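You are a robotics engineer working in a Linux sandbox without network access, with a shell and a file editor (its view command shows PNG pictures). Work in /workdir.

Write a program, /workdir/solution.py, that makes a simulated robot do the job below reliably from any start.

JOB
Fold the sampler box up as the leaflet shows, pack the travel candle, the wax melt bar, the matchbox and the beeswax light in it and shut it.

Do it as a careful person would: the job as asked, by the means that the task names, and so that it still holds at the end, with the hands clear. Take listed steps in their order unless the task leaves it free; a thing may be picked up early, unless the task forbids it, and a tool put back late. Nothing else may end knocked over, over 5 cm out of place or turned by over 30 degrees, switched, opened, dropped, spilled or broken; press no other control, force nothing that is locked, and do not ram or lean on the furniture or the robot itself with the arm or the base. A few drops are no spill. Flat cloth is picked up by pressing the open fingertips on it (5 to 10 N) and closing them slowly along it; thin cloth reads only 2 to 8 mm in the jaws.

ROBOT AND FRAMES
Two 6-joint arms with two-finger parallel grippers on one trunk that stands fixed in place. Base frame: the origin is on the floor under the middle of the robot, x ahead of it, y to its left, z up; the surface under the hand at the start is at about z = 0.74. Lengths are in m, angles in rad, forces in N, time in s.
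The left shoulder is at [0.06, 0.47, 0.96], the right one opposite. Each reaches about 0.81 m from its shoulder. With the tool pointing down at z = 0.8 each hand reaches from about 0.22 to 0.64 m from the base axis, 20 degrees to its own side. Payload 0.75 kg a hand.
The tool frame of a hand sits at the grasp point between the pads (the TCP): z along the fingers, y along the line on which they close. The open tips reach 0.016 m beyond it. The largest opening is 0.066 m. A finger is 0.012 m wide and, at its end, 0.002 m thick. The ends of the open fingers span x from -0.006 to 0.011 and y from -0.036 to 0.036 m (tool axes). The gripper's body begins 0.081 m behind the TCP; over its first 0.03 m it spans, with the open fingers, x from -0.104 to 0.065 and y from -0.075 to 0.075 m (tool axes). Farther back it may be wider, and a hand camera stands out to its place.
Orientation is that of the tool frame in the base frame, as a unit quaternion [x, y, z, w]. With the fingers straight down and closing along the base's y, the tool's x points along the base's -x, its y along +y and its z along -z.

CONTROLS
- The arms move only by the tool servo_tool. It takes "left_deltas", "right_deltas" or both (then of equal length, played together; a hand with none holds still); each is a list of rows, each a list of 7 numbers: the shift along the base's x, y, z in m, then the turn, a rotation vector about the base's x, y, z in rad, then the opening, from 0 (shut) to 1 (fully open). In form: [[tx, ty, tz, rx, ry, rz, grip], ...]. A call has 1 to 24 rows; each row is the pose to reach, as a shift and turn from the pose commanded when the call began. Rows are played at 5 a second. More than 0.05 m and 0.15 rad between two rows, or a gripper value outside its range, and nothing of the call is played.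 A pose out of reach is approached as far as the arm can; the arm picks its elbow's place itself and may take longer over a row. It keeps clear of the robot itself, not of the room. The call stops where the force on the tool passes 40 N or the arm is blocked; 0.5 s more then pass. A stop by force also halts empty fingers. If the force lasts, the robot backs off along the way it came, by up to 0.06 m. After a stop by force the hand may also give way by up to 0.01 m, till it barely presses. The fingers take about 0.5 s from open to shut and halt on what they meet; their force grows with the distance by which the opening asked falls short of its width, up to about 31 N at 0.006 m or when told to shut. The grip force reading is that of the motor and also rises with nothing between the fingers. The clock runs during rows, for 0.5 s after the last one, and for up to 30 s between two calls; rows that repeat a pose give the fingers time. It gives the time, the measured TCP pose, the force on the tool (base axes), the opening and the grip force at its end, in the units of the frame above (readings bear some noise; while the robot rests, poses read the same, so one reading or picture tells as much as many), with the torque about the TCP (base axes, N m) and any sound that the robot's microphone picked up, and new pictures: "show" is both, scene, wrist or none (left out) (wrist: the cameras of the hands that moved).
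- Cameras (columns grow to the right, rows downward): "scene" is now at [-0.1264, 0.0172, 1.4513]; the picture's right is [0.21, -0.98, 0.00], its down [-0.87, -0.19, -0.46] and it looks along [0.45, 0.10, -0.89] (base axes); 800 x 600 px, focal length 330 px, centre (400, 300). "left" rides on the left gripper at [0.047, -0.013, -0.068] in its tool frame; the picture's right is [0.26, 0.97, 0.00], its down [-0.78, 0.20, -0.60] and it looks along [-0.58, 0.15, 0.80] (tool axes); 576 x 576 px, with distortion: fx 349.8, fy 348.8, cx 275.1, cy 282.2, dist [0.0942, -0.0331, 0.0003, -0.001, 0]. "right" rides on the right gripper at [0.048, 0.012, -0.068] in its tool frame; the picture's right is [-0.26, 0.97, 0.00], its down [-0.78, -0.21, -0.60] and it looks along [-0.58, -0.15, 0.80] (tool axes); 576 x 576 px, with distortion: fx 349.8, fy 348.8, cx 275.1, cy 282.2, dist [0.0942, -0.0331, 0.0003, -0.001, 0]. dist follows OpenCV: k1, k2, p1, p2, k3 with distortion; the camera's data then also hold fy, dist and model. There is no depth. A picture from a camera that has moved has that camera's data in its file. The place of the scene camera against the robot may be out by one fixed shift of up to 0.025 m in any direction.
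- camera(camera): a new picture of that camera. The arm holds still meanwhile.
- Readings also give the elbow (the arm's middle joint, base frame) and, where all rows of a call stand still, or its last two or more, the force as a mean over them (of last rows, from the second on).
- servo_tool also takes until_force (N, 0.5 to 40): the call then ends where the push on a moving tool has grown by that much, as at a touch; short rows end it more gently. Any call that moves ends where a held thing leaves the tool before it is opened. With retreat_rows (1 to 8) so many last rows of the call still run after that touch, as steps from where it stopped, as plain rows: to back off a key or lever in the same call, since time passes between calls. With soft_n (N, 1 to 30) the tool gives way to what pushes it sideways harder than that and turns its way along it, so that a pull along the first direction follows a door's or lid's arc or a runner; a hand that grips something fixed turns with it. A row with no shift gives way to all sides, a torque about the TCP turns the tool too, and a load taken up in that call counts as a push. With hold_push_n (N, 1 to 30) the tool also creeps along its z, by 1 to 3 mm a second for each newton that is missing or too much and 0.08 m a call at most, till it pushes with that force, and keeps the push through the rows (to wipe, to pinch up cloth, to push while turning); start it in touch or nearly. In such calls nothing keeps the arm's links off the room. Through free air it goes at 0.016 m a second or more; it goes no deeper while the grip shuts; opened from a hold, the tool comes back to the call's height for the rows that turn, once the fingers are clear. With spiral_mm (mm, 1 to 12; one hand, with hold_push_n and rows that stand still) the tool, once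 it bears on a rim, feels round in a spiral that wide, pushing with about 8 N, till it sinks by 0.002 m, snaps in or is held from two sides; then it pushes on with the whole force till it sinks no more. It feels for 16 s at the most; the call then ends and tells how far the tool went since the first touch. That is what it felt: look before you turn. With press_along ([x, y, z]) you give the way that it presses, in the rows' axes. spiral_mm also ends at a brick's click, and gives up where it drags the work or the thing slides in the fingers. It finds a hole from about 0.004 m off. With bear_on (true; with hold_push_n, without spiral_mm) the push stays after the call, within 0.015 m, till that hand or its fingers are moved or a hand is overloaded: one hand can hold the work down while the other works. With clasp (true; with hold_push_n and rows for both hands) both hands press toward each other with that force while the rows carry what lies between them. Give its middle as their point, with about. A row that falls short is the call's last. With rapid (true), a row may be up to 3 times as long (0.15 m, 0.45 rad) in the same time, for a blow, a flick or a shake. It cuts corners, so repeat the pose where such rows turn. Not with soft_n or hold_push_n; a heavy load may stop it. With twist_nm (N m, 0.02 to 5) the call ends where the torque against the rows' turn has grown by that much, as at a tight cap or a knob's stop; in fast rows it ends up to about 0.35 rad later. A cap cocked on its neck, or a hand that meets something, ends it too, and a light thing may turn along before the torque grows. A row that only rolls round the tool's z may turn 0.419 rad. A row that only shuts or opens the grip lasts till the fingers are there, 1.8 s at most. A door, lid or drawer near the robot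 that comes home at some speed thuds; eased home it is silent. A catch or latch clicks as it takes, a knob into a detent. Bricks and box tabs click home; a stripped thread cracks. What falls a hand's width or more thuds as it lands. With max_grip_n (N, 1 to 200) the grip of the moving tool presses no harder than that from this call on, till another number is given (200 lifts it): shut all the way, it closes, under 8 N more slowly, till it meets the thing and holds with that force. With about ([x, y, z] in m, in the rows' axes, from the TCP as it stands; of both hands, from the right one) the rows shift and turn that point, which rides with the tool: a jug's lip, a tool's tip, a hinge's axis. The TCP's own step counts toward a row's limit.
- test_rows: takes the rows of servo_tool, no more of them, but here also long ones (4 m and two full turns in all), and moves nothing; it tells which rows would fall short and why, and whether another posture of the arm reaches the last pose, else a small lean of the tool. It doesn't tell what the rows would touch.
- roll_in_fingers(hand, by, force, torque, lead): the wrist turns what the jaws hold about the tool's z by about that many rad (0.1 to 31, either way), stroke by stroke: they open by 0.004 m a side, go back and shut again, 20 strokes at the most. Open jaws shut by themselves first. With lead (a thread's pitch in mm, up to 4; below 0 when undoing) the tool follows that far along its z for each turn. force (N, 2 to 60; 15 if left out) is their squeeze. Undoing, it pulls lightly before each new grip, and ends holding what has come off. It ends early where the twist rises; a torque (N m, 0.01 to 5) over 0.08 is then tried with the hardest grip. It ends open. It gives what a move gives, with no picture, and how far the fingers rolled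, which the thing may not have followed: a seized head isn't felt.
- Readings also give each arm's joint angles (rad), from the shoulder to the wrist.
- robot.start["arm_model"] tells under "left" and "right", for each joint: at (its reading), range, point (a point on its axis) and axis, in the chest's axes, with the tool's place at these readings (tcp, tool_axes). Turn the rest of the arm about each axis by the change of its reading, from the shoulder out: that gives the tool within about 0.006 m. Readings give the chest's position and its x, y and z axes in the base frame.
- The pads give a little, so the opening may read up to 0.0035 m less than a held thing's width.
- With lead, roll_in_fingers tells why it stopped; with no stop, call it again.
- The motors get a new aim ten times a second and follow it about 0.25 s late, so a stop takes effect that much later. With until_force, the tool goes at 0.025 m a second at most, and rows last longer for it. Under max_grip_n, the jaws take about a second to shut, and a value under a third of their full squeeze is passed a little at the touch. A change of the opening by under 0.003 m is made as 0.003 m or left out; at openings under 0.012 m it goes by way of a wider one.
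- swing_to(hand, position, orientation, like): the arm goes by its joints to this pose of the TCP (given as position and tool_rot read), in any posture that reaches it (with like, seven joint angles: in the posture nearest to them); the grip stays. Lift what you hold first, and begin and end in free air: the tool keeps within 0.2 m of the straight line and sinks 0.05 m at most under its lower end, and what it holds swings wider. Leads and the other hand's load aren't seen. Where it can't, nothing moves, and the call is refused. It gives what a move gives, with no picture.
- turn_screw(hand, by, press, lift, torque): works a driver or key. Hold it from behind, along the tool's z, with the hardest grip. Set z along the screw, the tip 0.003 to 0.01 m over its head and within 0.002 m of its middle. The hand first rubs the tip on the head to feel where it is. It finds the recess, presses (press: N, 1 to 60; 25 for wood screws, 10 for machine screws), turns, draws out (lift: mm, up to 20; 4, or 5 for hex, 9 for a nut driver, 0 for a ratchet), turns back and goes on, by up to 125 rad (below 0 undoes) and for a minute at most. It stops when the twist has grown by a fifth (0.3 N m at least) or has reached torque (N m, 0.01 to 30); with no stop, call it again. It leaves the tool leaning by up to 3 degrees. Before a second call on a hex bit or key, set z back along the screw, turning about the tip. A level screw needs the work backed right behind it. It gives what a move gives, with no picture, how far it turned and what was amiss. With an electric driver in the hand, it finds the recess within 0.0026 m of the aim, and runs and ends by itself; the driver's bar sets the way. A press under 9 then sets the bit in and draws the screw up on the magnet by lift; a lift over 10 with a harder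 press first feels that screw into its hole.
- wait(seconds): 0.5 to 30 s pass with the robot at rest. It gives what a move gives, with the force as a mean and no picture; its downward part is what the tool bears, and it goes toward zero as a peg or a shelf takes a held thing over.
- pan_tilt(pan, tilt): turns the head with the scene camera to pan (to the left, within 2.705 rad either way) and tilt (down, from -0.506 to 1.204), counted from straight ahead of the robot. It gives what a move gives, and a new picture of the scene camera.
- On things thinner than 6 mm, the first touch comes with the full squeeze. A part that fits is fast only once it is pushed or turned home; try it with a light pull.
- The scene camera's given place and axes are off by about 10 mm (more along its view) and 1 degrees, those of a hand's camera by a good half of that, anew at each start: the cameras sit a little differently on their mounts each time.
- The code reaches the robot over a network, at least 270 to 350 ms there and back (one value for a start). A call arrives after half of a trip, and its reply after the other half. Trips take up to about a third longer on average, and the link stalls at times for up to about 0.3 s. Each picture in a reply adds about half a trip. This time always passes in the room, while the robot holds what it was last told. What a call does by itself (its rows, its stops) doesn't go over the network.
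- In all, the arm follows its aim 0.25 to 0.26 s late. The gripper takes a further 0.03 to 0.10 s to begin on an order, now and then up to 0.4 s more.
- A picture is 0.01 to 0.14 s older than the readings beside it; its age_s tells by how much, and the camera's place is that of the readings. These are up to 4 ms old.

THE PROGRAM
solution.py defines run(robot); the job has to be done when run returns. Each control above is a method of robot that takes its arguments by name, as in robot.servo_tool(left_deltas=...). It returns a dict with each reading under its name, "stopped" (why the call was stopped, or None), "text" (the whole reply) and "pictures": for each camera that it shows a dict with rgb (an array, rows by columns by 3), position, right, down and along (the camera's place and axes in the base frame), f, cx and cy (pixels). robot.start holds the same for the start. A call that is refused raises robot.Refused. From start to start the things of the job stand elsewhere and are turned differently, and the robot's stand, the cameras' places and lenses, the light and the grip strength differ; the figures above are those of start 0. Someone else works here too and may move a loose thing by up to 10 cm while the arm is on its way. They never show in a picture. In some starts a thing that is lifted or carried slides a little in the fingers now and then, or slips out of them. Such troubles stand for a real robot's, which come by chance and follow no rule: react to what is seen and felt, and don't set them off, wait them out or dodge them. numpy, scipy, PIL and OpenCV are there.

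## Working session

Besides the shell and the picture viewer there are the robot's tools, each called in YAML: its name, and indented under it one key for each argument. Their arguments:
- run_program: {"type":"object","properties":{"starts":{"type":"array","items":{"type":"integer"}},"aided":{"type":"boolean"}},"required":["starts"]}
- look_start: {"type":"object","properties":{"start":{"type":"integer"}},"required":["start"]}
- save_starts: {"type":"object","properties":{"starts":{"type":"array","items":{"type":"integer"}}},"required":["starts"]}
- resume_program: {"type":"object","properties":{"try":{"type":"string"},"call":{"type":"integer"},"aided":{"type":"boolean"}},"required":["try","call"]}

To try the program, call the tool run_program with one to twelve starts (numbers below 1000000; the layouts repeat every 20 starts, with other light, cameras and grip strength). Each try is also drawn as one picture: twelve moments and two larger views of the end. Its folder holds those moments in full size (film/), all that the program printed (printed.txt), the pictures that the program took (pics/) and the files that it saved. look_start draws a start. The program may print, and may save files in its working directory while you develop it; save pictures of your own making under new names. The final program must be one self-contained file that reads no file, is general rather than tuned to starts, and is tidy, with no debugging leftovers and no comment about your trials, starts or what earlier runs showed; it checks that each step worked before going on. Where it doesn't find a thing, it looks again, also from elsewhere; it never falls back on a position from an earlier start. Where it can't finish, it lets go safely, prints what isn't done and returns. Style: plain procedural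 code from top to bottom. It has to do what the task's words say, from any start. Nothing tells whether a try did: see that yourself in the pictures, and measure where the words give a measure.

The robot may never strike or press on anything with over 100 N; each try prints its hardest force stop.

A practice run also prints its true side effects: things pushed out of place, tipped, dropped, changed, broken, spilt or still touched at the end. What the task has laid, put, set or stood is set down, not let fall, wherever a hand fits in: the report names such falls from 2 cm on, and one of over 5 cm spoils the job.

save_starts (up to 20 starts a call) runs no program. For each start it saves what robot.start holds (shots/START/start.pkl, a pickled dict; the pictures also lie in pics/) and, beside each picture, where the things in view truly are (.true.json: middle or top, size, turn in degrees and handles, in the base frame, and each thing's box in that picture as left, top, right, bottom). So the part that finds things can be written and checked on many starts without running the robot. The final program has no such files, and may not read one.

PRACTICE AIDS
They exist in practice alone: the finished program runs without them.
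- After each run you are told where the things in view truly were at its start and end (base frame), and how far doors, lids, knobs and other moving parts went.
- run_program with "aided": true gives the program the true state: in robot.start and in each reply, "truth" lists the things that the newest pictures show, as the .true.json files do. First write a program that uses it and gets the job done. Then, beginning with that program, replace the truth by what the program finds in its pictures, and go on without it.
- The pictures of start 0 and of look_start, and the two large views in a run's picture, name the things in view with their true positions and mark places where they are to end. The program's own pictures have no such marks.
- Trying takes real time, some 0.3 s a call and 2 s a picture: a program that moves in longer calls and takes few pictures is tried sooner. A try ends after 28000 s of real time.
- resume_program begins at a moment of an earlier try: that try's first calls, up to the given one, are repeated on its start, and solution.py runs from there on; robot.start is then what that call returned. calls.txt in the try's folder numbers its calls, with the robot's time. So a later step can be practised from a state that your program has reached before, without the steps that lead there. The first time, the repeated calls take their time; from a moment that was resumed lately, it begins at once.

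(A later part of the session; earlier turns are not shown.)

View /workdir/runs/128_start63/film.png

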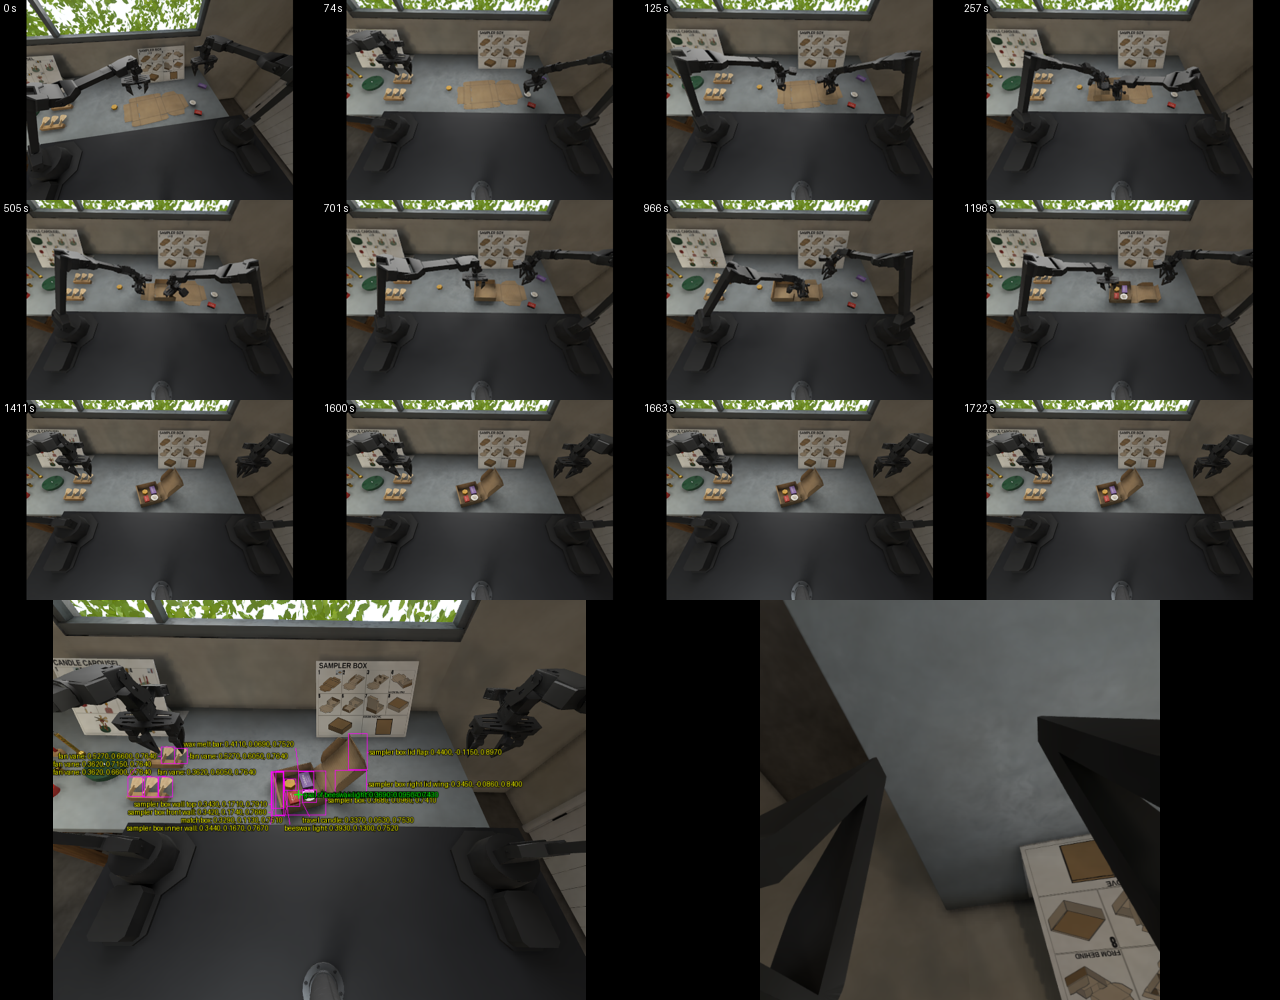

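```bash
cd /workdir; sed -n '/^def raise_lid(/,$p' dev/main.py | head -420
```

```text
def raise_lid():
    f, b, n = roles()
    view = mm(115 * n, 220, 175), slant(-15 * n, -10, n * X)
    if angle_of("back") < 10:
        bring(PACKING_AT)
    for _ in range(3):
        park(f)
        watch(b, *view, unknown={"back": (0, 90), "lid": (0, 90 if angle_of("lid") > 30 else 60)}, height=0.19)
        if spot("lid", mm(0, 283.5, 0), {})[2] > 0.035:
            return
        watch(f, mm(60 * n, -20, 120), slant(0, 20, Y))
        clamp(f, ("side", n), mm(128 * n, 30, 0), Y, 30, 10)
        watch(b, mm(30 * n, 300, 120), slant(-15 * n, -10, n * X), unknown={"flap": (30, 110)})
        lift_lid(b)
        unclamp(f)
    raise Failed("the lid does not come up")


def hold_tray():
    f, b, n = roles()
    watch(f, mm(60 * n, -80, 120), slant(0, 20, Y))
    clamp(f, ("side", n), mm(128 * n, -45, 0), Y, 40, 10)


def swing_lid():
    """Push the lid over the box till its wings are inside; pushed near its hinge, it takes the back wall along."""
    f, b, n = roles()
    start = angle_of("back") + 0.75 * angle_of("lid")
    first, second = [[(lid_tip(angle, np.interp(angle - start, (0, 24), (62, 94))), 1.3 * polar(Y, angle + 90)) for angle in np.linspace(*span)]
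                     for span in ((start, 128, 23), (128, AJAR, 8))]
    hold_tray()
    travel(b, lid_tip(start, 62, 0.06), 0, 0.19)
    settle(b, lid_tip(start, 62, 0.01), 0.003)
    push(b, first)
    if np.linalg.norm(pose(b)[0] - first[-1][0][0]) > 0.013:
        withdraw(b, mm(0, 150, 20))
        unclamp(f)
        raise Failed("a wing of the lid has caught on the box")
    unclamp(f)
    park(f)
    push(b, second)
    S["angles"].update(BACK_UP, lid=AJAR - 92)


def pin_back():
    """Push the back wall upright and bear on it: a lid that has sprung open is too soft in its hinge to pull it up."""
    f, b, n = roles()

    def tip(back, gap=0.0):
        return at(spot("lid", np.array([0, LID_Y + 0.004, 0]), {"back": back}) + gap * Y, slant(0, -50, Y), 0, -Y)

    far, near = tip(angle_of("back"), 0.04), tip(angle_of("back"), 0.012)
    stroke = [(tip(back), -2 * Y) for back in np.linspace(angle_of("back"), 98, 16)]
    stroke += [(tip(96), -2 * Y - force * UP) for force in (2, 4, 6, 6)]
    hold_tray()
    travel(b, far, 0, 0.19)
    settle(b, near, 0.003)
    push(b, stroke)
    unclamp(f)
    S["angles"].update(BACK_UP, lid=angle_of("lid") + 6)


def corner_grip(total, flap, reach=23.0, gap=0.0):
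    """Pose with one fingertip on the lid and the other so many mm down the flap, for the sum of the back wall's and the lid's angles."""
    low = spot("flap", np.array([0.022 * S["near"], FLAP_Y + reach / 1000, 0]), {"lid": total - angle_of("back"), "flap": flap})
    lean_by = np.degrees(np.arcsin(reach * np.sin(np.radians(flap)) / 33)) + total - 180
    return pad(low + gap * unit([0, -1, 2.5]), slant(0, lean_by, S["near"] * X), 0.5, -Y)


def take_corner():
    """Take the lid over with the fingertips across its front edge."""
    f, b, n = roles()
    watch(f, mm(80 * n, -100, 150), slant(-15 * n, 20, n * X), unknown={"lid": (45, 80), "flap": (30, 100)}, height=0.15)
    total, flap = angle_of("back") + angle_of("lid"), angle_of("flap")
    if not 132 < total < 167:
        raise Failed("the lid has not come over the box")
    travel(f, corner_grip(total, flap, gap=0.035)[:2], 0.5, 0.15)
    settle(f, corner_grip(total, flap, gap=0.012)[:2], 0.002)
    stroke = [corner_grip(total, flap, gap=0.006)] + [corner_grip(angle, flap) for angle in np.linspace(total, AJAR + 2, 3 + int(abs(AJAR - total) / 3))]
    push(f, [(where, 0 * UP) for where in stroke + stroke[-1:]])
    S["angles"]["lid"] = AJAR + 2 - angle_of("back")


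def back_box():
    """Take the other hand off the lid and set its fingertips behind the box."""
    f, b, n = roles()
    R = lean(-90, 42)
    withdraw(b, mm(0, 50, 40))
    travel(b, at(mm(5 * n, 105, 40), R, 0.8), 0.8, 0.12)
    settle(b, at(mm(5 * n, 92, 40), R, 0.8), 0.002)
    push(b, [(at(mm(5 * n, y, 40), R, 0.8), 0 * UP) for y in (88, 85, 83, 83)])


def tuck_flap():
    """Bend the flap in with the outer fingertip and bring it down behind the front wall."""
    f = roles()[0]
    if not look(f):
        raise Failed("the box is not seen")
    keys = np.array([(AJAR + 2, angle_of("flap"), 23), (AJAR + 2, 92, 23), (161, 110, 23), (169, 108, 23), (175, 96, 10)])
    steps = np.vstack([np.linspace(one, two, 4, endpoint=False) for one, two in zip(keys, keys[1:])] + [keys[-1:]] * 2)
    push(f, [(corner_grip(*step), np.interp(k, (0, 5, 12, 16), (0, 0.8, 0.8, 0)) * Y - UP * (k > 12)) for k, step in enumerate(steps)])


def on_lid(total, lean_by):
    """Pose with the fingertip that is nearer to the hinge on the lid, for the sum of the back wall's and the lid's angles."""
    point = spot("lid", np.array([0.022 * S["near"], FLAP_Y - 0.029, 0]), {"lid": total - angle_of("back")})
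    return pad(point, slant(0, lean_by, S["near"] * X), 0.5, Y)


def press_lid():
    """Press a lid home whose flap is behind the front wall; tells whether it went all the way down."""
    f = roles()[0]
    keys = (175, 10, 1), (176.5, 5, 1), (178, 0, 2), (180, -4, 2), (181, -7, 3), (181, -7, 4), (181, -7, 4)
    push(f, [(on_lid(total, lean_by), -force * UP) for total, lean_by, force in keys])
    call("wait", seconds=5)
    above = pose(f)[0][2] - on_lid(*keys[-1][:2])[0][2]
    withdraw(f, 0.06 * UP)
    return above < 0.007


def lid_is_down():
    """Look closely at a lid that the scene camera shows over the box."""
    f, b, n = roles()
    watch(f, mm(80 * n, -100, 120), slant(-15 * n, 20, n * X), unknown={"lid": (60, 95)}, height=0.13)
    return angle_of("back") + angle_of("lid") > 175


def shut_lid():
    f, b, n = roles()
    pressed_home = False
    if angle_of("lid") < 80:
        raise_lid()
        if angle_of("lid") < 30:
            swing_lid()
            take_corner()
            back_box()
        else:
            pin_back()
            take_corner()
        tuck_flap()
        pressed_home = press_lid()
        withdraw(b, mm(0, 40, 40))
        guess_lid()
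    for _ in range(3):
        if angle_of("lid") < 70:
            raise Failed("the lid has sprung open")
        if lid_is_down() and pressed_home:
            return
        travel(f, on_lid(162, 0)[:2], 0.5, 0.12)
        pressed_home = press_lid()
    raise Failed("the lid stays ajar")


def guess_lid():
    """Tell roughly from the scene camera how a lid stands that has been let go."""
    step_aside()
    view = scene_view()

    def match(angles):
        S["angles"].update(zip(("back", "lid", "flap"), angles))
        return find_box(view, S["box"], 0.1, 12)[1]

    match(max(((0, 0, 60), (20, 14, 60), (45, 18, 60), (42, 44, 60), (47, 48, 60), (53, 50, 60), (70, 55, 60), (90, 90, 88)), key=match))


def recover():
    """Put down what is held, take both hands off the box and find everything again."""
    S["holding"] = {}
    if S["load"]:
        hand, name = S["load"]["hand"], S["load"]["name"]
        drive({hand: [pose(hand)]})
        if holds(hand, S["load"]["width"]):
            put_aside()
        else:
            S["fallen"].add(name)
            S["load"], S["items"][name] = None, np.r_[pose(hand)[0][:2], 0]
    for hand in HANDS:
        release(hand, 0.014)
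    if "back" in S["angles"]:
        guess_lid()
    if "room" in S:
        view, S["box"] = scene_box()
        survey(view, [name for name in ITEMS if name not in S["packed"]])


def attempt(robot, step, *arguments):
    """Do a step, starting it afresh where it fails; tells whether it got done."""
    for tries in range(TRIES):
        try:
            if tries:
                recover()
            step(*arguments)
            return True
        except (Failed, robot.Refused) as trouble:
            print(f"{step.__name__.replace('_', ' ')}: {trouble}")
    return False


STEPS = [("finding the blank and the things", find_blank),
         *[(f"moving the {name} out of the way", clear_away, name) for name in SLOTS],
         ("raising the sides", raise_sides),
         ("folding in the front ears", fold_ears, "front"),
         ("folding in the back ears", fold_ears, "back"),
         ("rolling the front wall", lock_front),
         ("folding the lid's wings and flap", fold_wings),
         *[(f"packing the {name}", pack, name) for name in SLOTS],
         ("shutting the lid", shut_lid)]


def run(robot):
    begin(robot)
    for index, (_, *step) in enumerate(STEPS):
        if not attempt(robot, *step):
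            attempt(robot, recover)
            print("Not done:", ", ".join(entry[0] for entry in STEPS[index:]))
            return
    attempt(robot, step_aside)
    print("The box is folded, packed and shut.")
```

```bash
cd /workdir/runs/128_start63; cat printed.txt; awk '{print substr($0,1,170)}' calls.txt | sed -n '560,640p'; ls pics | tail -60 | tr '\n' ' '
```

```text
shut lid: the box has moved
shut lid: the box is not seen
shut lid: the box is not seen
shut lid: the box is not seen
shut lid: the box is not seen
shut lid: the box is not seen
shut lid: the box is not seen
Not done: shutting the lid
560 1240.1 s servo_tool
561 1242.3 s servo_tool
562 1242.6 s camera
563 1245.1 s servo_tool
564 1246.3 s servo_tool
565 1247.6 s servo_tool
566 1249.2 s servo_tool
567 1252.4 s servo_tool
568 1256.5 s servo_tool
569 1260.3 s wait
570 1262.8 s servo_tool
571 1265.0 s servo_tool
572 1267.4 s servo_tool
573 1273.0 s servo_tool
574 1274.9 s servo_tool
575 1276.9 s servo_tool
576 1277.2 s camera
577 1286.5 s servo_tool
578 1288.1 s servo_tool
579 1288.4 s camera
580 1291.5 s servo_tool
581 1292.7 s servo_tool
582 1294.0 s servo_tool
583 1295.2 s servo_tool
584 1296.8 s servo_tool
585 1300.4 s servo_tool
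586 1302.0 s servo_tool
587 1307.7 s servo_tool
588 1308.9 s servo_tool
589 1310.3 s servo_tool
590 1316.1 s servo_tool
591 1318.5 s servo_tool
592 1324.1 s servo_tool
593 1326.0 s servo_tool
594 1328.6 s servo_tool
595 1332.6 s servo_tool
596 1332.9 s camera
597 1349.9 s servo_tool
598 1352.1 s servo_tool
599 1356.5 s servo_tool
600 1356.8 s camera
601 1359.1 s servo_tool
602 1359.4 s camera
603 1363.6 s servo_tool
604 1363.9 s camera
605 1375.9 s servo_tool
606 1376.2 s camera
607 1388.8 s servo_tool
608 1389.0 s camera
609 1402.4 s servo_tool
610 1404.0 s servo_tool
611 1408.1 s servo_tool
612 1408.4 s camera
613 1410.7 s servo_tool
614 1411.0 s camera
615 1415.2 s servo_tool
616 1419.0 s servo_tool
617 1419.3 s camera
618 1432.7 s servo_tool
619 1433.0 s camera
620 1447.5 s servo_tool
621 1447.8 s camera
622 1464.0 s servo_tool
623 1465.6 s servo_tool
624 1469.6 s servo_tool
625 1470.0 s camera
626 1472.1 s servo_tool
627 1472.4 s camera
628 1476.6 s servo_tool
629 1480.4 s servo_tool
630 1480.7 s camera
631 1495.6 s servo_tool
632 1495.9 s camera
633 1511.1 s servo_tool
634 1511.4 s camera
635 1527.6 s servo_tool
636 1529.2 s servo_tool
637 1533.2 s servo_tool
638 1533.5 s camera
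639 1535.8 s servo_tool
640 1536.1 s camera
663_left.json 663_left.png 665_left.json 665_left.png 667_left.json 667_left.png 671_scene.json 671_scene.png 673_scene.json 673_scene.png 676_right.json 676_right.png 678_right.json 678_right.png 680_right.json 680_right.png 684_scene.json 684_scene.png 686_scene.json 686_scene.png 689_right.json 689_right.png 691_right.json 691_right.png 693_right.json 693_right.png 697_scene.json 697_scene.png 699_scene.json 699_scene.png 702_right.json 702_right.png 704_right.json 704_right.png 706_right.json 706_right.png 710_scene.json 710_scene.png 712_scene.json 712_scene.png 715_right.json 715_right.png 717_right.json 717_right.png 719_right.json 719_right.png 723_scene.json 723_scene.png 725_scene.json 725_scene.png 728_right.json 728_right.png 730_right.json 730_right.png 732_right.json 732_right.png 736_scene.json 736_scene.png 738_scene.json 738_scene.png 
```

```bash
cd /workdir; grep -n '^def ' dev/main.py | awk -F'[:( ]' '{printf "%s:%s ", $1,$3}'; echo; sed -n '/^def find_box(/,/^def [a-z_]*(.*):$/p' dev/main.py | head -70
```

```text
26:unit 31:mm 35:rot 39:rotvec 43:turn 47:wrap 51:bearing 55:tool 64:shoulder 68:forward 81:inverse 95:joint_lead 105:joints 112:true_pose 118:pose 123:goal 128:solve 133:pushing 140:call 146:begin 164:camera_axes 168:anchor 175:between 182:plan 199:bridge 213:schedule 223:drive 253:settle 265:shut_fingers 271:project 283:make_view 291:sample 298:normals 307:peak 316:finger_outline 330:fit_mount 358:block 370:arm_parts 384:flatten 393:mark_arms 407:add_tones 424:likeness 439:corrected 445:hand_view 462:scene_view 477:make_panels 512:make_edges 532:box_frame 537:fold 548:hidden 563:visible_edges 588:edge_score 607:fit_box 647:family 656:prism 660:panel_corners 664:agreement 675:scan_angles 694:share_found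 698:merit 702:best_fit 716:read_box 742:ring 756:shadow 765:paint 773:locate 787:find_item 801:box_parts 807:find_box 814:look 826:calibrate 846:on_map 851:footprint 856:clearance 861:map_room 876:slant 881:lean 887:tip_corners 892:at 903:frame 908:spot 914:outward 919:polar 924:swing 941:travel 950:push 962:watch 977:hold 985:hold_with 990:let_go 998:withdraw 1005:pad 1013:pry 1045:sweep 1063:swing_ear 1083:way_to 1088:shares 1092:drag 1118:raise_front 1147:roll 1180:seat 1189:fork 1195:clamp 1208:unclamp 1214:carry 1225:lift_lid 1244:lid_tip 1258:side_of 1262:hand_for 1266:park 1272:make_way 1277:step_aside 1287:survey 1307:grasps 1330:within_reach 1340:choose_grasp 1347:spy 1358:holds 1362:pick 1390:release 1396:check_load 1401:set_down 1413:free_spots 1426:put_aside 1444:slot 1450:is_in_box 1462:roles 1467:station 1471:angle_of 1475:scene_box 1486:find_blank 1520:clear_away 1530:bring 1556:crease 1566:bend 1576:raise_sides 1606:fold_ears 1627:see_front 1634:roll_front 1656:lock_front 1678:fold_wings 1704:pack 1724:raise_lid 1742:hold_tray 1748:swing_lid 1768:pin_back 1786:corner_grip 1793:take_corner 1807:back_box 1817:tuck_flap 1827:on_lid 1833:press_lid 1844:lid_is_down 1851:shut_lid 1877:guess_lid 1889:recover 1909:attempt 1933:run 
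def find_box(view, guess, reach, turn_by):
    """The box's place and turn in a picture, and how well it matches."""
    parts = box_parts()
    place = locate(view, "box", parts, guess, reach, np.radians(np.arange(-turn_by, turn_by + 1, 4)), 0.006)[0]
    return locate(view, "box", parts, place, 0.02, np.radians(np.arange(-3, 3.1, 1)), 0.0025)


def look(hand, unknown=None, first=False):
```

```bash
cd /workdir/runs/128_start63; ls pics/*.png | sed -n '60,140p' | xargs -n1 basename | tr '\n' ' '; ls film; cd /workdir; sed -n '640,845p' dev/main.py; sed -n '1462,1486p' dev/main.py
```

```text
380_left.png 384_right.png 391_left.png 402_left.png 412_left.png 421_left.png 431_left.png 439_left.png 446_right.png 455_right.png 465_right.png 467_right.png 476_right.png 487_right.png 496_right.png 502_left.png 511_left.png 514_right.png 516_right.png 521_right.png 528_right.png 531_left.png 535_right.png 537_right.png 544_right.png 552_right.png 555_left.png 558_right.png 560_right.png 566_right.png 573_right.png 576_left.png 579_left.png 581_left.png 587_left.png 593_left.png 595_left.png 605_left.png 608_right.png 611_left.png 619_right.png 634_right.png 637_left.png 655_left.png 659_scene.png 661_scene.png 663_left.png 665_left.png 667_left.png 671_scene.png 673_scene.png 676_right.png 678_right.png 680_right.png 684_scene.png 686_scene.png 689_right.png 691_right.png 693_right.png 697_scene.png 699_scene.png 702_right.png 704_right.png 706_right.png 710_scene.png 712_scene.png 715_right.png 717_right.png 719_right.png 723_scene.png 725_scene.png 728_right.png 730_right.png 732_right.png 736_scene.png 738_scene.png 00_0s.png
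01_74s.png
02_125s.png
03_257s.png
04_505s.png
05_701s.png
06_966s.png
07_1196s.png
08_1411s.png
09_1600s.png
10_1663s.png
11_1722s.png
            x = np.maximum(x - prior * step, floor)
            error = misfit(x)
    hit = (weight > 0) & (np.abs(error) < 1.2 + 0.15 * edges["line"])
    counts = np.stack([np.bincount(panel, use * np.where(edges["crease"], 0.3, 1.0), len(NAMES)) for use in (hit, hit | ~edges["crease"])], 1)
    return x, unpack(x)[1], counts, counts.sum(0) @ [1.5, -0.5] - 0.25 * ((x / prior)[6:] ** 2).sum()


def family(names):
    """Indices of these panels and of all that hang on them."""
    found = []
    for index, name in enumerate(NAMES):
        if name in names or (index and NAMES.index(PANELS[name]["parent"]) in found):
            found.append(index)
    return found


def prism(outline, bottom, top):
    return np.array([(*point, z) for point in outline for z in (bottom, top)])


def panel_corners(angles):
    return [prism(PANELS[name]["outline"], 0, CARD) @ R.T + t for name, R, t in zip(NAMES, *fold(angles))]


def agreement(view, card, angles, panels):
    """How well some panels explain the picture: their edges, and the card's colour in their silhouette."""
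    edges = visible_edges(view, angles, panels)
    found = np.clip((edge_score(view, edges, np.arange(-2.0, 2.1)).max(1, initial=0) - 0.05) / 0.15, 0, 1)
    covered = np.zeros(card.shape, np.uint8)
    for corners in panel_corners(angles):
        if ((corners - view["p"]) @ view["R"][:, 2]).min() > 0.02:
            cv2.fillConvexPoly(covered, cv2.convexHull(np.round(4 * project(view, corners) - 6).astype(np.int32)), 1, shift=4)
    return ((found - 0.3) * np.where(edges["crease"], 0.4, 1.0)).sum() + 0.15 * card[covered > 0].sum()


def scan_angles(view, angles, unknown):
    """The angles of some hinges, each within a range, that explain the picture best."""
    card = cv2.resize(likeness(view, "box").astype(np.float32), None, fx=0.25, fy=0.25, interpolation=cv2.INTER_AREA)
    angles = dict(angles)
    for root in [name for name in unknown if PANELS[name]["parent"] not in unknown]:
        chain = [name for name in unknown if NAMES.index(name) in family([root])]

        def vote(trial):
            return agreement(view, card, {**angles, **dict(zip(chain, trial))}, family(chain))

        step = (2.0, 5.0, 9.0)[len(chain) - 1]
        trials = sorted(product(*[np.arange(unknown[name][0], unknown[name][1] + 0.1, step) for name in chain]), key=vote)[-4:]
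        while step > 2:
            step /= 2
            trials = [max(trial + step * np.array(list(product((-1, 0, 1), repeat=len(chain)))), key=vote) for trial in trials]
        angles.update(zip(chain, max(trials, key=vote)))
    return angles


def share_found(counts):
    return counts[:, 0].sum() / max(counts[:, 1].sum(), 30)


def merit(fit):
    return fit[3]


def best_fit(view, angles, loose, first, panels=None):
    """The best of several fits that begin at different places."""
    if first:
        return fit_box(view, angles, {}, np.zeros(6), LOOSE, (40, 30, 30, 22, 22, 15, 10, 6, 4, 3, 2))
    fits = {}
    for dx, dy in product((0, -0.01, 0.01), repeat=2):
        x = fit_box(view, angles, {}, np.r_[0, 0, 0, dx, dy, 0], TIGHT, (24, 16, 10, 6), panels)[0]
        if all(np.linalg.norm(x[3:] - other) > 0.001 for other in fits):
            fits[tuple(x[3:])] = fit = fit_box(view, angles, loose, x, TIGHT, (8, 5, 3, 2), panels)
            if share_found(fit[2]) > 0.96:
                break
    return max(fits.values(), key=merit)


def read_box(hand, view, unknown=None, first=False):
    """Correct the box's place and angles and the hand's pose from a view; tells whether it shows them well enough.

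    Unknown gives the range to search for hinges that may stand anywhere; the others that have been bent are roughly known."""
    unknown = unknown or {}
    bent = [name for name, angle in S["angles"].items() if abs(angle) > 3 and not (S["locked"] and name in LOCKED)]
    loose = {name: 8.0 if name in unknown else 1.5 for name in NAMES if name in unknown or name in bent}
    fits = [best_fit(view, S["angles"], loose, first)]
    if unknown and share_found(fits[0][2]) < 0.96:
        x, angles = best_fit(view, S["angles"], loose, first, np.setdiff1d(range(len(NAMES)), family(unknown)))[:2]
        for guess in (corrected(view, x), view):
            fits.append(best_fit(view, scan_angles(guess, angles, unknown), loose, first))
            if share_found(max(fits, key=merit)[2]) > 0.88:
                break
    x, angles, counts, _ = max(fits, key=merit)
    roots = [name for name in unknown if PANELS[name]["parent"] not in unknown]
    if share_found(counts) < (0.8 if first else 0.6) or any(counts[family([name]), 0].sum() < 8 for name in roots):
        return False
    twist, move_by = x[:3] * [1, 1, 0], x[3:6] * UP
    S["box"] = np.r_[view["tcp"][:2] + rot(-x[2] * UP)[:2, :2] @ (S["box"][:2] - view["tcp"][:2] - x[3:5]), S["box"][2] - x[2]]
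    S["angles"], S["shift"][hand], S["twist"][hand] = angles, S["shift"][hand] + move_by, rot(twist) @ S["twist"][hand]
    return True


# ---------------------------------------------------------------- finding things

def ring(corners, radius):
    angles = 2 * np.pi * (np.arange(corners) + 0.5) / corners
    return radius * np.c_[np.cos(angles), np.sin(angles)]


# Shape is the part that shows the colour; grips are the ways to close the fingers, as turn from its x axis and width.
ITEMS = {
    "wax melt bar": dict(shape=prism(ring(4, 2 ** 0.5) * [0.0375, 0.021], 0, 0.019), radius=0.043, period=180, grips=[(90, 0.042)]),
    "matchbox": dict(shape=prism(ring(4, 2 ** 0.5) * [0.0265, 0.018], 0, 0.017), radius=0.032, period=180, grips=[(90, 0.036), (0, 0.053)]),
    "travel candle": dict(shape=prism(ring(16, 0.0235), 0.021, 0.021), radius=0.027, period=1, grips=[(a, 0.054) for a in range(0, 180, 15)]),
    "beeswax light": dict(shape=prism(ring(6, 0.023), 0, 0.018), radius=0.023, period=60, grips=[(a, 0.040) for a in (0, 60, 120)]),
}


def shadow(view, parts, place):
    """Where convex parts, standing at a place (x, y, turn), hide the table's plane from a camera."""
    outlines = []
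    for part in parts:
        points = part @ rot(place[2] * UP).T + [*place[:2], TABLE] - view["p"]
        outlines.append((view["p"] + points * ((TABLE - view["p"][2]) / np.minimum(points[:, 2:], -0.02)))[:, :2])
    return outlines


def paint(outlines, centre, half, step):
    image = np.zeros((2 * half + 1,) * 2, np.uint8)
    for outline in outlines:
        corners = np.round(16 * ((outline - centre[:2]) / step + half)).astype(np.int32)[:, ::-1]
        cv2.fillConvexPoly(image, cv2.convexHull(np.ascontiguousarray(corners)), 1, shift=4)
    return image


def locate(view, name, parts, guess, reach, turns, step):
    """The place near a guess at which a shape matches a colour best, and how well (1 at most)."""
    size = int(max(np.abs(outline - guess[:2]).max() for a in turns for outline in shadow(view, parts, guess + a * UP)) / step) + 7
    margin = int(reach / step)
    flat, best = flatten(view, likeness(view, name), guess, size + margin, step), (-1.0, guess)
    for angle in turns:
        inside = paint(shadow(view, parts, guess + angle * UP), guess, size, step)
        border = cv2.dilate(inside, np.ones((3, 3)), iterations=5) - inside
        votes = cv2.matchTemplate(flat, (0.6 * inside / inside.sum() - 0.4 * border / border.sum()).astype(np.float32), cv2.TM_CCORR)
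        at = np.unravel_index(votes.argmax(), votes.shape)
        best = max(best, (votes[at], guess + np.r_[(np.array(at) - margin) * step, angle]), key=lambda entry: entry[0])
    return best[1], best[0]


def find_item(view, name, guess, reach):
    """An item's place and turn in a picture, or None. A candle that has fallen may show its bare tin."""
    period, looks, found = ITEMS[name]["period"], {name: ITEMS[name]["shape"]}, []
    if name == "travel candle" and name in S["fallen"]:
        looks["bare tin"] = prism(ring(16, 0.026), 0.021, 0.021)
    for colour, shape in looks.items():
        place = locate(view, colour, [shape], guess, reach, np.radians(np.arange(0, period, 30)), 0.003)[0]
        for turns in (np.arange(0, period, 12), np.arange(-9, 10, 3) if period > 1 else [0]):
            place, score = locate(view, colour, [shape], place, 0.012, np.radians(turns), 0.0012)
        found.append((score, place))
    score, place = max(found, key=lambda entry: entry[0])
    return place if score > 0.5 else None


def box_parts():
    """The panels as they are folded, in the box frame."""
    origin, axes = box_frame()
    return [(corners - origin) @ axes for corners in panel_corners(S["angles"])]


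def find_box(view, guess, reach, turn_by):
    """The box's place and turn in a picture, and how well it matches."""
    parts = box_parts()
    place = locate(view, "box", parts, guess, reach, np.radians(np.arange(-turn_by, turn_by + 1, 4)), 0.006)[0]
    return locate(view, "box", parts, place, 0.02, np.radians(np.arange(-3, 3.1, 1)), 0.0025)


def look(hand, unknown=None, first=False):
    """Read the box with a hand's camera, searching the picture where it is not as expected; tells whether it was seen."""
    view, before = hand_view(hand), S["box"]
    if read_box(hand, view, unknown, first):
        return True
    S["box"] = find_box(view, before, 0.12, 16)[0]
    if read_box(hand, view, unknown, first):
        return True
    S["box"] = before
    return False


def calibrate(sights):
    """Find the joints' offsets and the blank's place from tool poses (box frame) that the cameras showed at some joint readings."""
    def misfit(x):
        S["box"], S["offset"] = x[:3], dict(zip(HANDS, x[3:].reshape(2, 6)))
        origin, axes = box_frame()
        errors = [S["offset"][hand] / (0.03, 0.015, 0.025, 0.06, 0.04, 0.03) for hand in HANDS]
        errors += [(true_pose(hand, arm["at"])[0] - arm["tcp"]) / 0.005 for hand, arm in S["arm"].items()]
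        for hand, q, p, R in sights:
            p1, R1 = true_pose(hand, q)
            errors += [rotvec(R1 @ (axes @ R).T) / 0.007, (p1 - origin - axes @ p) / 0.0015]
        return np.concatenate(errors)

    S["shift"], S["twist"] = dict.fromkeys(HANDS, np.zeros(3)), dict.fromkeys(HANDS, np.eye(3))
    misfit(least_squares(misfit, np.r_[S["box"], np.zeros(12)], loss="soft_l1", f_scale=1.5, x_scale=0.01).x)


# Maps of the table have square cells about a point ahead of the robot.
MAP_CENTRE, MAP_HALF, MAP_STEP = np.array([0.5, 0.0]), 170, 0.004


def roles():
    """The hand at the front wall, the hand at the lid, and the way along the box's x toward the robot."""
    return HANDS[S["near"] < 0], HANDS[S["near"] > 0], S["near"]


def station(place):
    return np.array([place[0], place[1] * S["near"], np.pi * (S["near"] > 0)])


def angle_of(name):
    return S["angles"].get(name, 0.0)


def scene_box():
    """A view of the scene camera with the hands out of its way, and the box's place in it."""
    step_aside()
    for near in (bool(S["angles"]), False):
        view = scene_view()
        place, score = find_box(view, S["box"], 0.15, 40) if near else find_box(view, np.array([0.43, 0, 0]), 0.3, 180)
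        if score > 0.4:
            return view, place
    raise Failed("the box is not seen")


def find_blank():
```

```bash
cd /workdir; sed -n '938,1004p;1186,1306p' dev/main.py; cat dev/mont.py
```

```text
    return path


def travel(hand, where, opening=None, height=0.11):
    """Go to a pose by way of a height that clears the card."""
    start = goal(hand)
    over_start, over_end = [(np.r_[p[:2], max(p[2], TABLE + height)], R) for p, R in (start, where[:2])]
    rise = between(start, over_start) if over_start[0][2] - start[0][2] > 1e-3 else []
    rest = swing(hand, over_start, over_end) + (between(over_end, where) if over_end[0][2] - where[0][2] > 1e-3 else [])
    drive({hand: rise + [point + (S["grip"][hand] if opening is None else opening,) for point in rest]})


def push(hand, stroke, **options):
    """Play poses, each with the force (box frame) that the hand is to exert there; a holding hand pushes back."""
    axes = box_frame()[1]
    paths = {hand: [pushing(hand, where, axes @ force) for where, force in stroke]}
    for other, (held, down) in S["holding"].items():
        paths[other] = []
        for where, force in stroke:
            back = -0.65 * axes @ (force * [1, 1, 0])
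            paths[other].append(pushing(other, held, back - down * UP, np.cross(where[0] - held[0], back) * UP))
    drive(paths, touch=True, **options)


def watch(hand, point, R, unknown=None, opening=1.0, height=0.11):
    """Look at the box with the fingertips at a point of its frame; again where it stands elsewhere, and from farther back where it is not seen."""
    before = S["box"]
    for back in (0.0, 0.04, 0.02):
        travel(hand, at(point - back * R[:, 2], R), opening, height)
        if look(hand, unknown):
            break
    else:
        raise Failed("the box is not seen")
    if np.linalg.norm(S["box"][:2] - before[:2]) > 0.03:
        raise Failed("the box has moved")
    if np.abs(way_to(before) * [1, 1, 0.35]).max() > 0.014:
        look(hand, unknown)


def hold(hand, point, R, force=14.0, opening=1.0):
    """Press a flat panel on the table with the fingertips."""
    watch(hand, point + 0.08 * UP, R, opening=opening)
    settle(hand, at(point + 0.004 * UP, R, opening))
    push(hand, [(at(point, R, opening), 0 * UP), (at(point, R, opening), -force * UP)])
    S["holding"] = {hand: (at(point, R, opening), force)}


def hold_with(force):
    """Set how hard the holding hand presses from the next stroke on."""
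    S["holding"] = {hand: (held, force) for hand, (held, _) in S["holding"].items()}


def let_go(way=0.04 * UP):
    """Lift the holding hand off the card and draw it away (box frame)."""
    holding, S["holding"] = S["holding"], {}
    for hand in holding:
        p, R = pose(hand)
        drive({hand: [(p, R), (p + 0.02 * UP, R), (p + box_frame()[1] @ way, R)]})


def withdraw(hand, way):
    """Take the push off a hand and draw it away (box frame)."""
    p, R = pose(hand)
    push(hand, [((p + box_frame()[1] @ way * share, R), 0 * UP) for share in (0, 0.4, 1)])
    anchor(hand, S["side"][hand])


    withdraw(hand, 0.03 * UP)


def fork(name, point, angles, camera_side, back=0.0):
    """Tool pose with a point of a panel between the pads and the fingers pointing at its hinge."""
    (R, t), out = frame(name, angles), outward(name)
    return R @ (point + back * out + CARD / 2 * UP) + t, tool(-R @ out, box_frame()[1] @ camera_side)


def clamp(hand, name, point, camera_side, tilt=0.0, force=0.0):
    """Grip a standing wall from above, leaning along it, and bear down on it."""
    p, R = fork(name, point, {}, camera_side)
    R = turn(R[:, 1], tilt) @ R
    travel(hand, (p + 0.045 * UP, R), 0.85)
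    settle(hand, (p + 0.036 * UP, R), 0.0015)
    drive({hand: [(p + z * UP, R) for z in (0.02, 0.01, 0)]})
    shut_fingers(hand, 22)
    if force:
        push(hand, [((p, R), -share * force * UP) for share in (0, 0.5, 1)])
        S["holding"] = {hand: ((p, R), force)}


def unclamp(hand):
    S["holding"] = {}
    p, R = pose(hand)
    drive({hand: [(p, R)] + [(p, R, 0.45)] * 3 + [(p + z * R[:, 2] / R[2, 2], R) for z in (0.02, 0.045)]}, max_grip_n=200)


def carry(hand, name, point, camera_side, target):
    """Grip a standing wall from above and slide the box to a place on the table."""
    clamp(hand, name, point, camera_side)
    start, change, path = S["box"], way_to(target), []
    for share in shares(change):
        S["box"] = start + share * change
        path.append(fork(name, point, {}, camera_side))
    drive({hand: path})
    unclamp(hand)


def lift_lid(hand, end=66.0):
    """Take the lid by its flap and bend the back wall up, pulling so that the lid stays straight."""
    start, flap = S["angles"].get("back", 0.0), S["angles"]["flap"]

    def grip(angle, back=0.0):
        angles = {"back": angle, "flap": flap}
        return fork("flap", np.array([0, 0.308, 0]), angles, S["near"] * X, back)

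    travel(hand, grip(start, 0.04), 0.5)
    settle(hand, grip(start, 0.034), 0.0015)
    drive({hand: [grip(start, 0.02), grip(start, 0.01), grip(start)]})
    shut_fingers(hand, 15)
    push(hand, [(grip(angle), min(2.5, angle / 2) * polar(Y, angle)) for angle in np.linspace(start, end, 14)])
    call("wait", seconds=3)
    rest = 0.5 * end
    push(hand, [(grip(angle), 0 * UP) for angle in np.linspace(end, rest, 6)])
    drive({hand: [grip(rest) + (0.5,)] * 3 + [grip(rest, 0.025), grip(rest, 0.05)]}, max_grip_n=200)


def lid_tip(angle, depth, gap=0.0):
    """Pose of the shut fingers behind the lid and so many mm from its end, for the sum of the back wall's and the lid's angles."""
    angles = {"back": min(angle, 89.0), "lid": max(angle - 89.0, 0.0)}
    end = spot("lid", np.array([-0.036 * S["near"], FLAP_Y, 0]), angles)
    return at(end - depth / 1000 * polar(Y, max(angle, 55.0)) + gap * Y, slant(0, -55, Y), 0, -Y)


# ---------------------------------------------------------------- the things to pack

# Where each thing goes: how far from the box's middle away from the robot and to its left.
SLOTS = {"wax melt bar": (0.030, -0.031), "matchbox": (-0.034, 0.033), "travel candle": (-0.042, -0.024), "beeswax light": (0.032, 0.029)}
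GRASP_Z, CARRY_Z = 0.021, 0.081


def side_of(hand):
    return 1 if hand == "left" else -1


def hand_for(name):
    return "left" if S["items"][name][1] > 0.03 else "right"


def park(*hands, height=0.146):
    for hand in hands:
        k = side_of(hand)
        travel(hand, (np.array([0.41, 0.27 * k, TABLE + height]), slant(0, -10 * k, Y * k)), 1, height - 0.036)


def make_way(*hands):
    """Park those of some hands that are over the middle of the table."""
    park(*[hand for hand in hands if goal(hand)[0][1] * side_of(hand) < 0.25])


def step_aside():
    """Raise both hands out of the scene camera's way."""
    paths = {}
    for hand in HANDS:
        p, R = goal(hand)
        above = (np.r_[p[:2], max(p[2], TABLE + 0.13)], R)
        paths[hand] = between((p, R), above) + swing(hand, above, (np.array([0.33, 0.44 * side_of(hand), TABLE + 0.27]), DOWN))
    drive(paths)


def survey(view, names):
    """Find things on the table, first in a view of the scene camera and then with the head turned to either side."""
    missing = list(names)
    for pan in (None, -0.45, 0.45, 0.0):
        if pan is not None:
            call("pan_tilt", pan=pan, tilt=HEAD_TILT)
            view = scene_view()
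        for name in list(missing):
            place = find_item(view, name, S["items"][name] * [1, 1, 0], 0.2) if name in S["items"] else None
            if place is None:
                place = find_item(view, name, np.r_[MAP_CENTRE, 0], 0.62)
            if place is not None:
                S["items"][name] = place
                missing.remove(name)
        if pan is None and not missing:
            return
    if missing:
        raise Failed(f"the {missing[0]} is not seen")


import sys,glob,cv2,numpy as np
# usage: mont.py rundir(or 'last') cols scale names...
d=sys.argv[1]
if d=='last': d=sorted(glob.glob('/workdir/runs/*'))[-1]
elif not d.startswith('/'): d=glob.glob('/workdir/runs/'+d+'*')[0]
cols=int(sys.argv[2]); sc=float(sys.argv[3]); names=sys.argv[4:]
fs=[]
for n in names:
    if n.startswith('last'):
        fs+=sorted(glob.glob(d+'/pics/*.png'))[-int(n[4:]):]
    else: fs+=sorted(glob.glob(d+'/pics/'+n+'*.png')) or sorted(glob.glob(d+'/'+n+'*.png')) or sorted(glob.glob(d+'/'+n+'*.jpg'))
ims=[]
for f in fs:
    im=cv2.imread(f)
    if im.shape[:2]==(600,800): im=im[100:484,208:592]
    im=cv2.resize(im,(576,576),interpolation=cv2.INTER_CUBIC)
    im=(255*(im/255.)**0.75).astype(np.uint8)
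    im=cv2.resize(im,None,fx=sc,fy=sc,interpolation=cv2.INTER_AREA if sc<1 else cv2.INTER_CUBIC)
    cv2.putText(im,f.split('/')[-1][:-4],(4,16),0,0.55,(0,255,255),2); ims.append(im)
while len(ims)%cols: ims.append(ims[0]*0)
cv2.imwrite('/workdir/pics/m.png',np.vstack([np.hstack(ims[r:r+cols]) for r in range(0,len(ims),cols)]))
```

```bash
cd /workdir/dev; python mont.py 128_start63 4 0.6 605 608 611 619 634 637 655 659 663 665 667 676
```

```text
(no output)
```

View /workdir/pics/m.png

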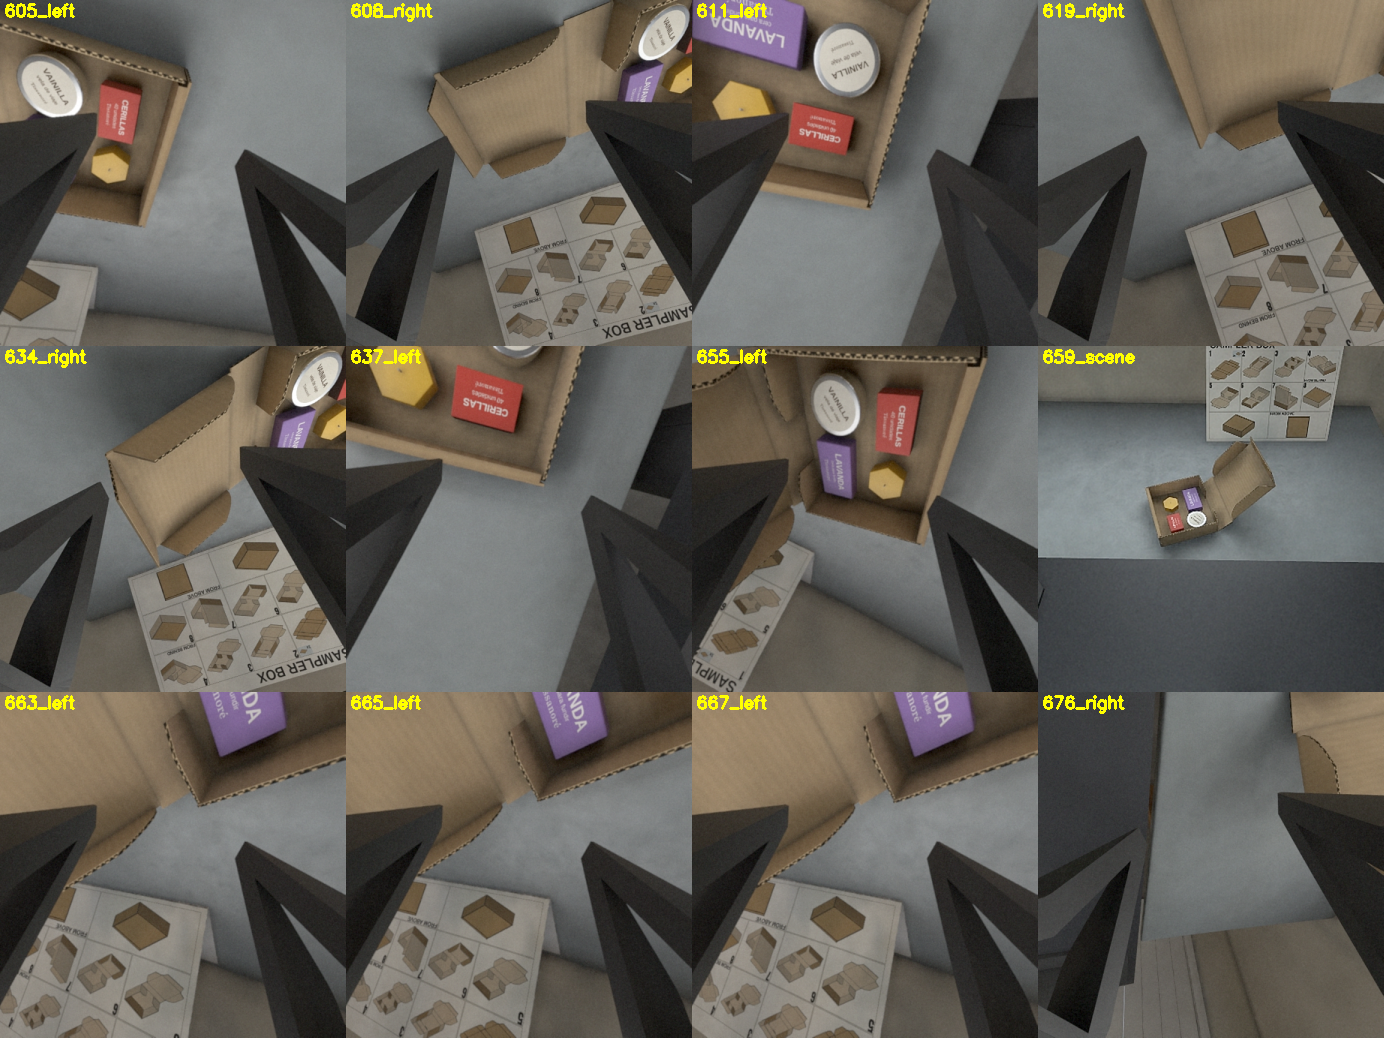

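```bash
cd /workdir/dev; python mont.py 128_start63 2 1.3 634 655; cat ../runs/128_start63/pics/655_left.json | head -30; sed -n '/^def fold_wings/,/^def raise_lid/p' main.py; sed -n '/^def sweep/,/^def swing_ear/p;/^def pry/,/^def sweep/p' main.py; grep -n 'AJAR *[,=].*=\|^AJAR\|BACK_UP =\|^PACKING\|^TRIES' main.py
```

```text
{"position": [0.2421, 0.1215, 0.9528], "right": [-0.1696, 0.9179, -0.3589], "down": [0.6155, 0.3831, 0.6888], "along": [0.7697, -0.1041, -0.6299], "f": 349.8, "cx": 275.1, "cy": 282.2, "fy": 348.8, "dist": [0.0942, -0.0331, 0.0003, -0.001, 0], "model": "radial", "age_s": 0.045}def fold_wings():
    f, b, n = roles()
    bring(WINGS_AT)
    if angle_of(("wing", n)) < 88:
        park(f)
        hold(b, mm(-45 * n, 235, 2.8), lean(90, -30), 14)
        edge, R = mm(123.3 * n, 205, 0), slant(-8 * n, 20, -Y)
        view = mm(95 * n, 130, 90), R
        crease(f, ("wing", n), edge, R, view)
        bend(f, ("wing", n), edge, R, view, 88, 153, 1)
        park(f)
        let_go()
    park(b)
    hold(f, mm(30 * n, 195, 2.8), lean(270, -32), 15, 0.6)
    edge, view = mm(-10 * n, 324.9, 0), (mm(-20 * n, 370, 80), slant(0, -25, Y))
    crease(b, "flap", edge, slant(0, -10, n * X), view, 70, 0)
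    bend(b, "flap", edge, slant(0, -30, n * X), view, 58, 112, 0)
    edge, R = mm(-123.3 * n, 235, 0), slant(8 * n, -25, Y)
    view = mm(-95 * n, 310, 80), R
    crease(b, ("wing", -n), edge, R, view)
    bend(b, ("wing", -n), edge, slant(0, -28, Y), view, 88, 150, 1)
    park(b)
    let_go()
    park(f)


def pack(name):
    hand = hand_for(name)
    bring(PACKING_AT)
    make_way(*HANDS)
    for _ in range(3):
        pick(hand, name)
        if S["load"]["R"][2, 2] < -0.995 and S["load"]["width"] == ITEMS[name]["grips"][0][1]:
            break
        put_aside()
    else:
        raise Failed(f"the {name} cannot be taken upright")
    watch(hand, mm(20 * S["near"], 0, 100), slant(0, 0, S["near"] * X), opening=None, height=CARRY_Z)
    check_load()
    settle(hand, slot(name, CARRY_Z), 0.002)
    set_down(*slot(name, CARD + GRASP_Z))
    if spy(hand, name, 0.04) is None or not is_in_box(name):
        raise Failed(f"the {name} is not seen in the box")
    S["packed"].add(name)


def raise_lid():
def pry(hand, name, edge, R, end, over=20.0, narrow=0.5, squeeze=6.5, stride=0.005):
    """Crease flat card: press a fingertip against a panel's cut edge and carry the edge up briskly by friction.

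    End gives the angles that the hinges are to reach."""
    out, start = outward(name), {hinge: S["angles"].get(hinge, 0.0) for hinge in end}
    height = spot(name, edge, {})[2]

    def tip(share, gap=0.0, above=0.0):
        angles = {hinge: start[hinge] + share * (end[hinge] - start[hinge]) for hinge in end}
        slope = sum(angles.values())
        turned = np.interp(slope, (12, 50), (0, over))
        bite = np.interp(slope, (55, 90), (np.clip(height, 0, 0.008), 0.016))
        point = spot(name, edge, angles) - bite * polar(out, 82 + turned) + gap * out + above * UP
        where = pad(point, turn(PANELS[name]["axis"], turned) @ R, np.interp(slope, (40, 70), (1, narrow)), out)
        return where, -np.interp(slope, (32, 70), (squeeze, 2)) * out

    down = 6 * UP * (height < 0.008)
    travel(hand, tip(0, 0.007, 0.02)[0][:2], 1, 0.11)
    settle(hand, tip(0, 0.007, 0.004)[0][:2])
    stroke = [(tip(0, 0.007)[0], 0 * UP)]
    stroke += [(tip(0, gap)[0], -share * squeeze * out - down) for gap, share in ((0.007, 0), (0.004, 0.2), (0, 0.6), (0, 1))]
    push(hand, stroke)
    if down.any():
        p, R1 = pose(hand)
        error = (p + tip_corners(1) @ R1.T)[:, 2].min() - TABLE
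        S["shift"][hand] = S["shift"][hand] - min(error, 0.004) * (error > -0.0045) * UP
    length = np.linalg.norm(spot(name, edge, end) - spot(name, edge, {}))
    ways = np.r_[0.004, 0.012, np.arange(0.02, length, stride), length]
    push(hand, [(tip(0)[0], -squeeze * out - 0.4 * down)] + [tip(way / length) for way in ways])
    withdraw(hand, 0.05 * UP + 0.015 * out)


def sweep(hand, name, edge, R, end, press=2.0, dwell=6.0):
def sweep(hand, name, edge, R, end, press=2.0, dwell=6.0):
    """Push a lifted panel over with the shut fingers and keep it there till the crease has set."""
    out, start = outward(name), S["angles"][name]
    face = 111.5 - np.degrees(np.arctan2(-R[:, 2] @ out, -R[2, 2]))

    def tip(angle, gap=0.0):
        point = spot(name, edge, {name: angle}) - np.interp(angle, (60, 100), (0.016, 0.01)) * polar(out, max(angle, face)) + gap * out
        return at(np.r_[point[:2], max(point[2], 0.002)], R, 0, -out)

    travel(hand, tip(start, 0.012), 0, 0.08)
    settle(hand, tip(start, 0.005), 0.002)
    stroke = [(tip(angle), 1.5 * k * polar(out, angle + 90)) for k, angle in zip(np.linspace(0, 1, 12), np.linspace(start, end, 12))]
    push(hand, stroke + [(tip(end), stroke[-1][1] - k * press * UP) for k in (0.3, 0.6, 1)])
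    call("wait", seconds=dwell)
    push(hand, [(tip(end), 0 * UP), (tip(end - 15), 0 * UP)])
    withdraw(hand, 0.06 * polar(out, 55))


def swing_ear(hand, name, end):
509:BACK_UP = {"back": 89.5, ("back ear", 1): 89.5, ("back ear", -1): 89.5}
```

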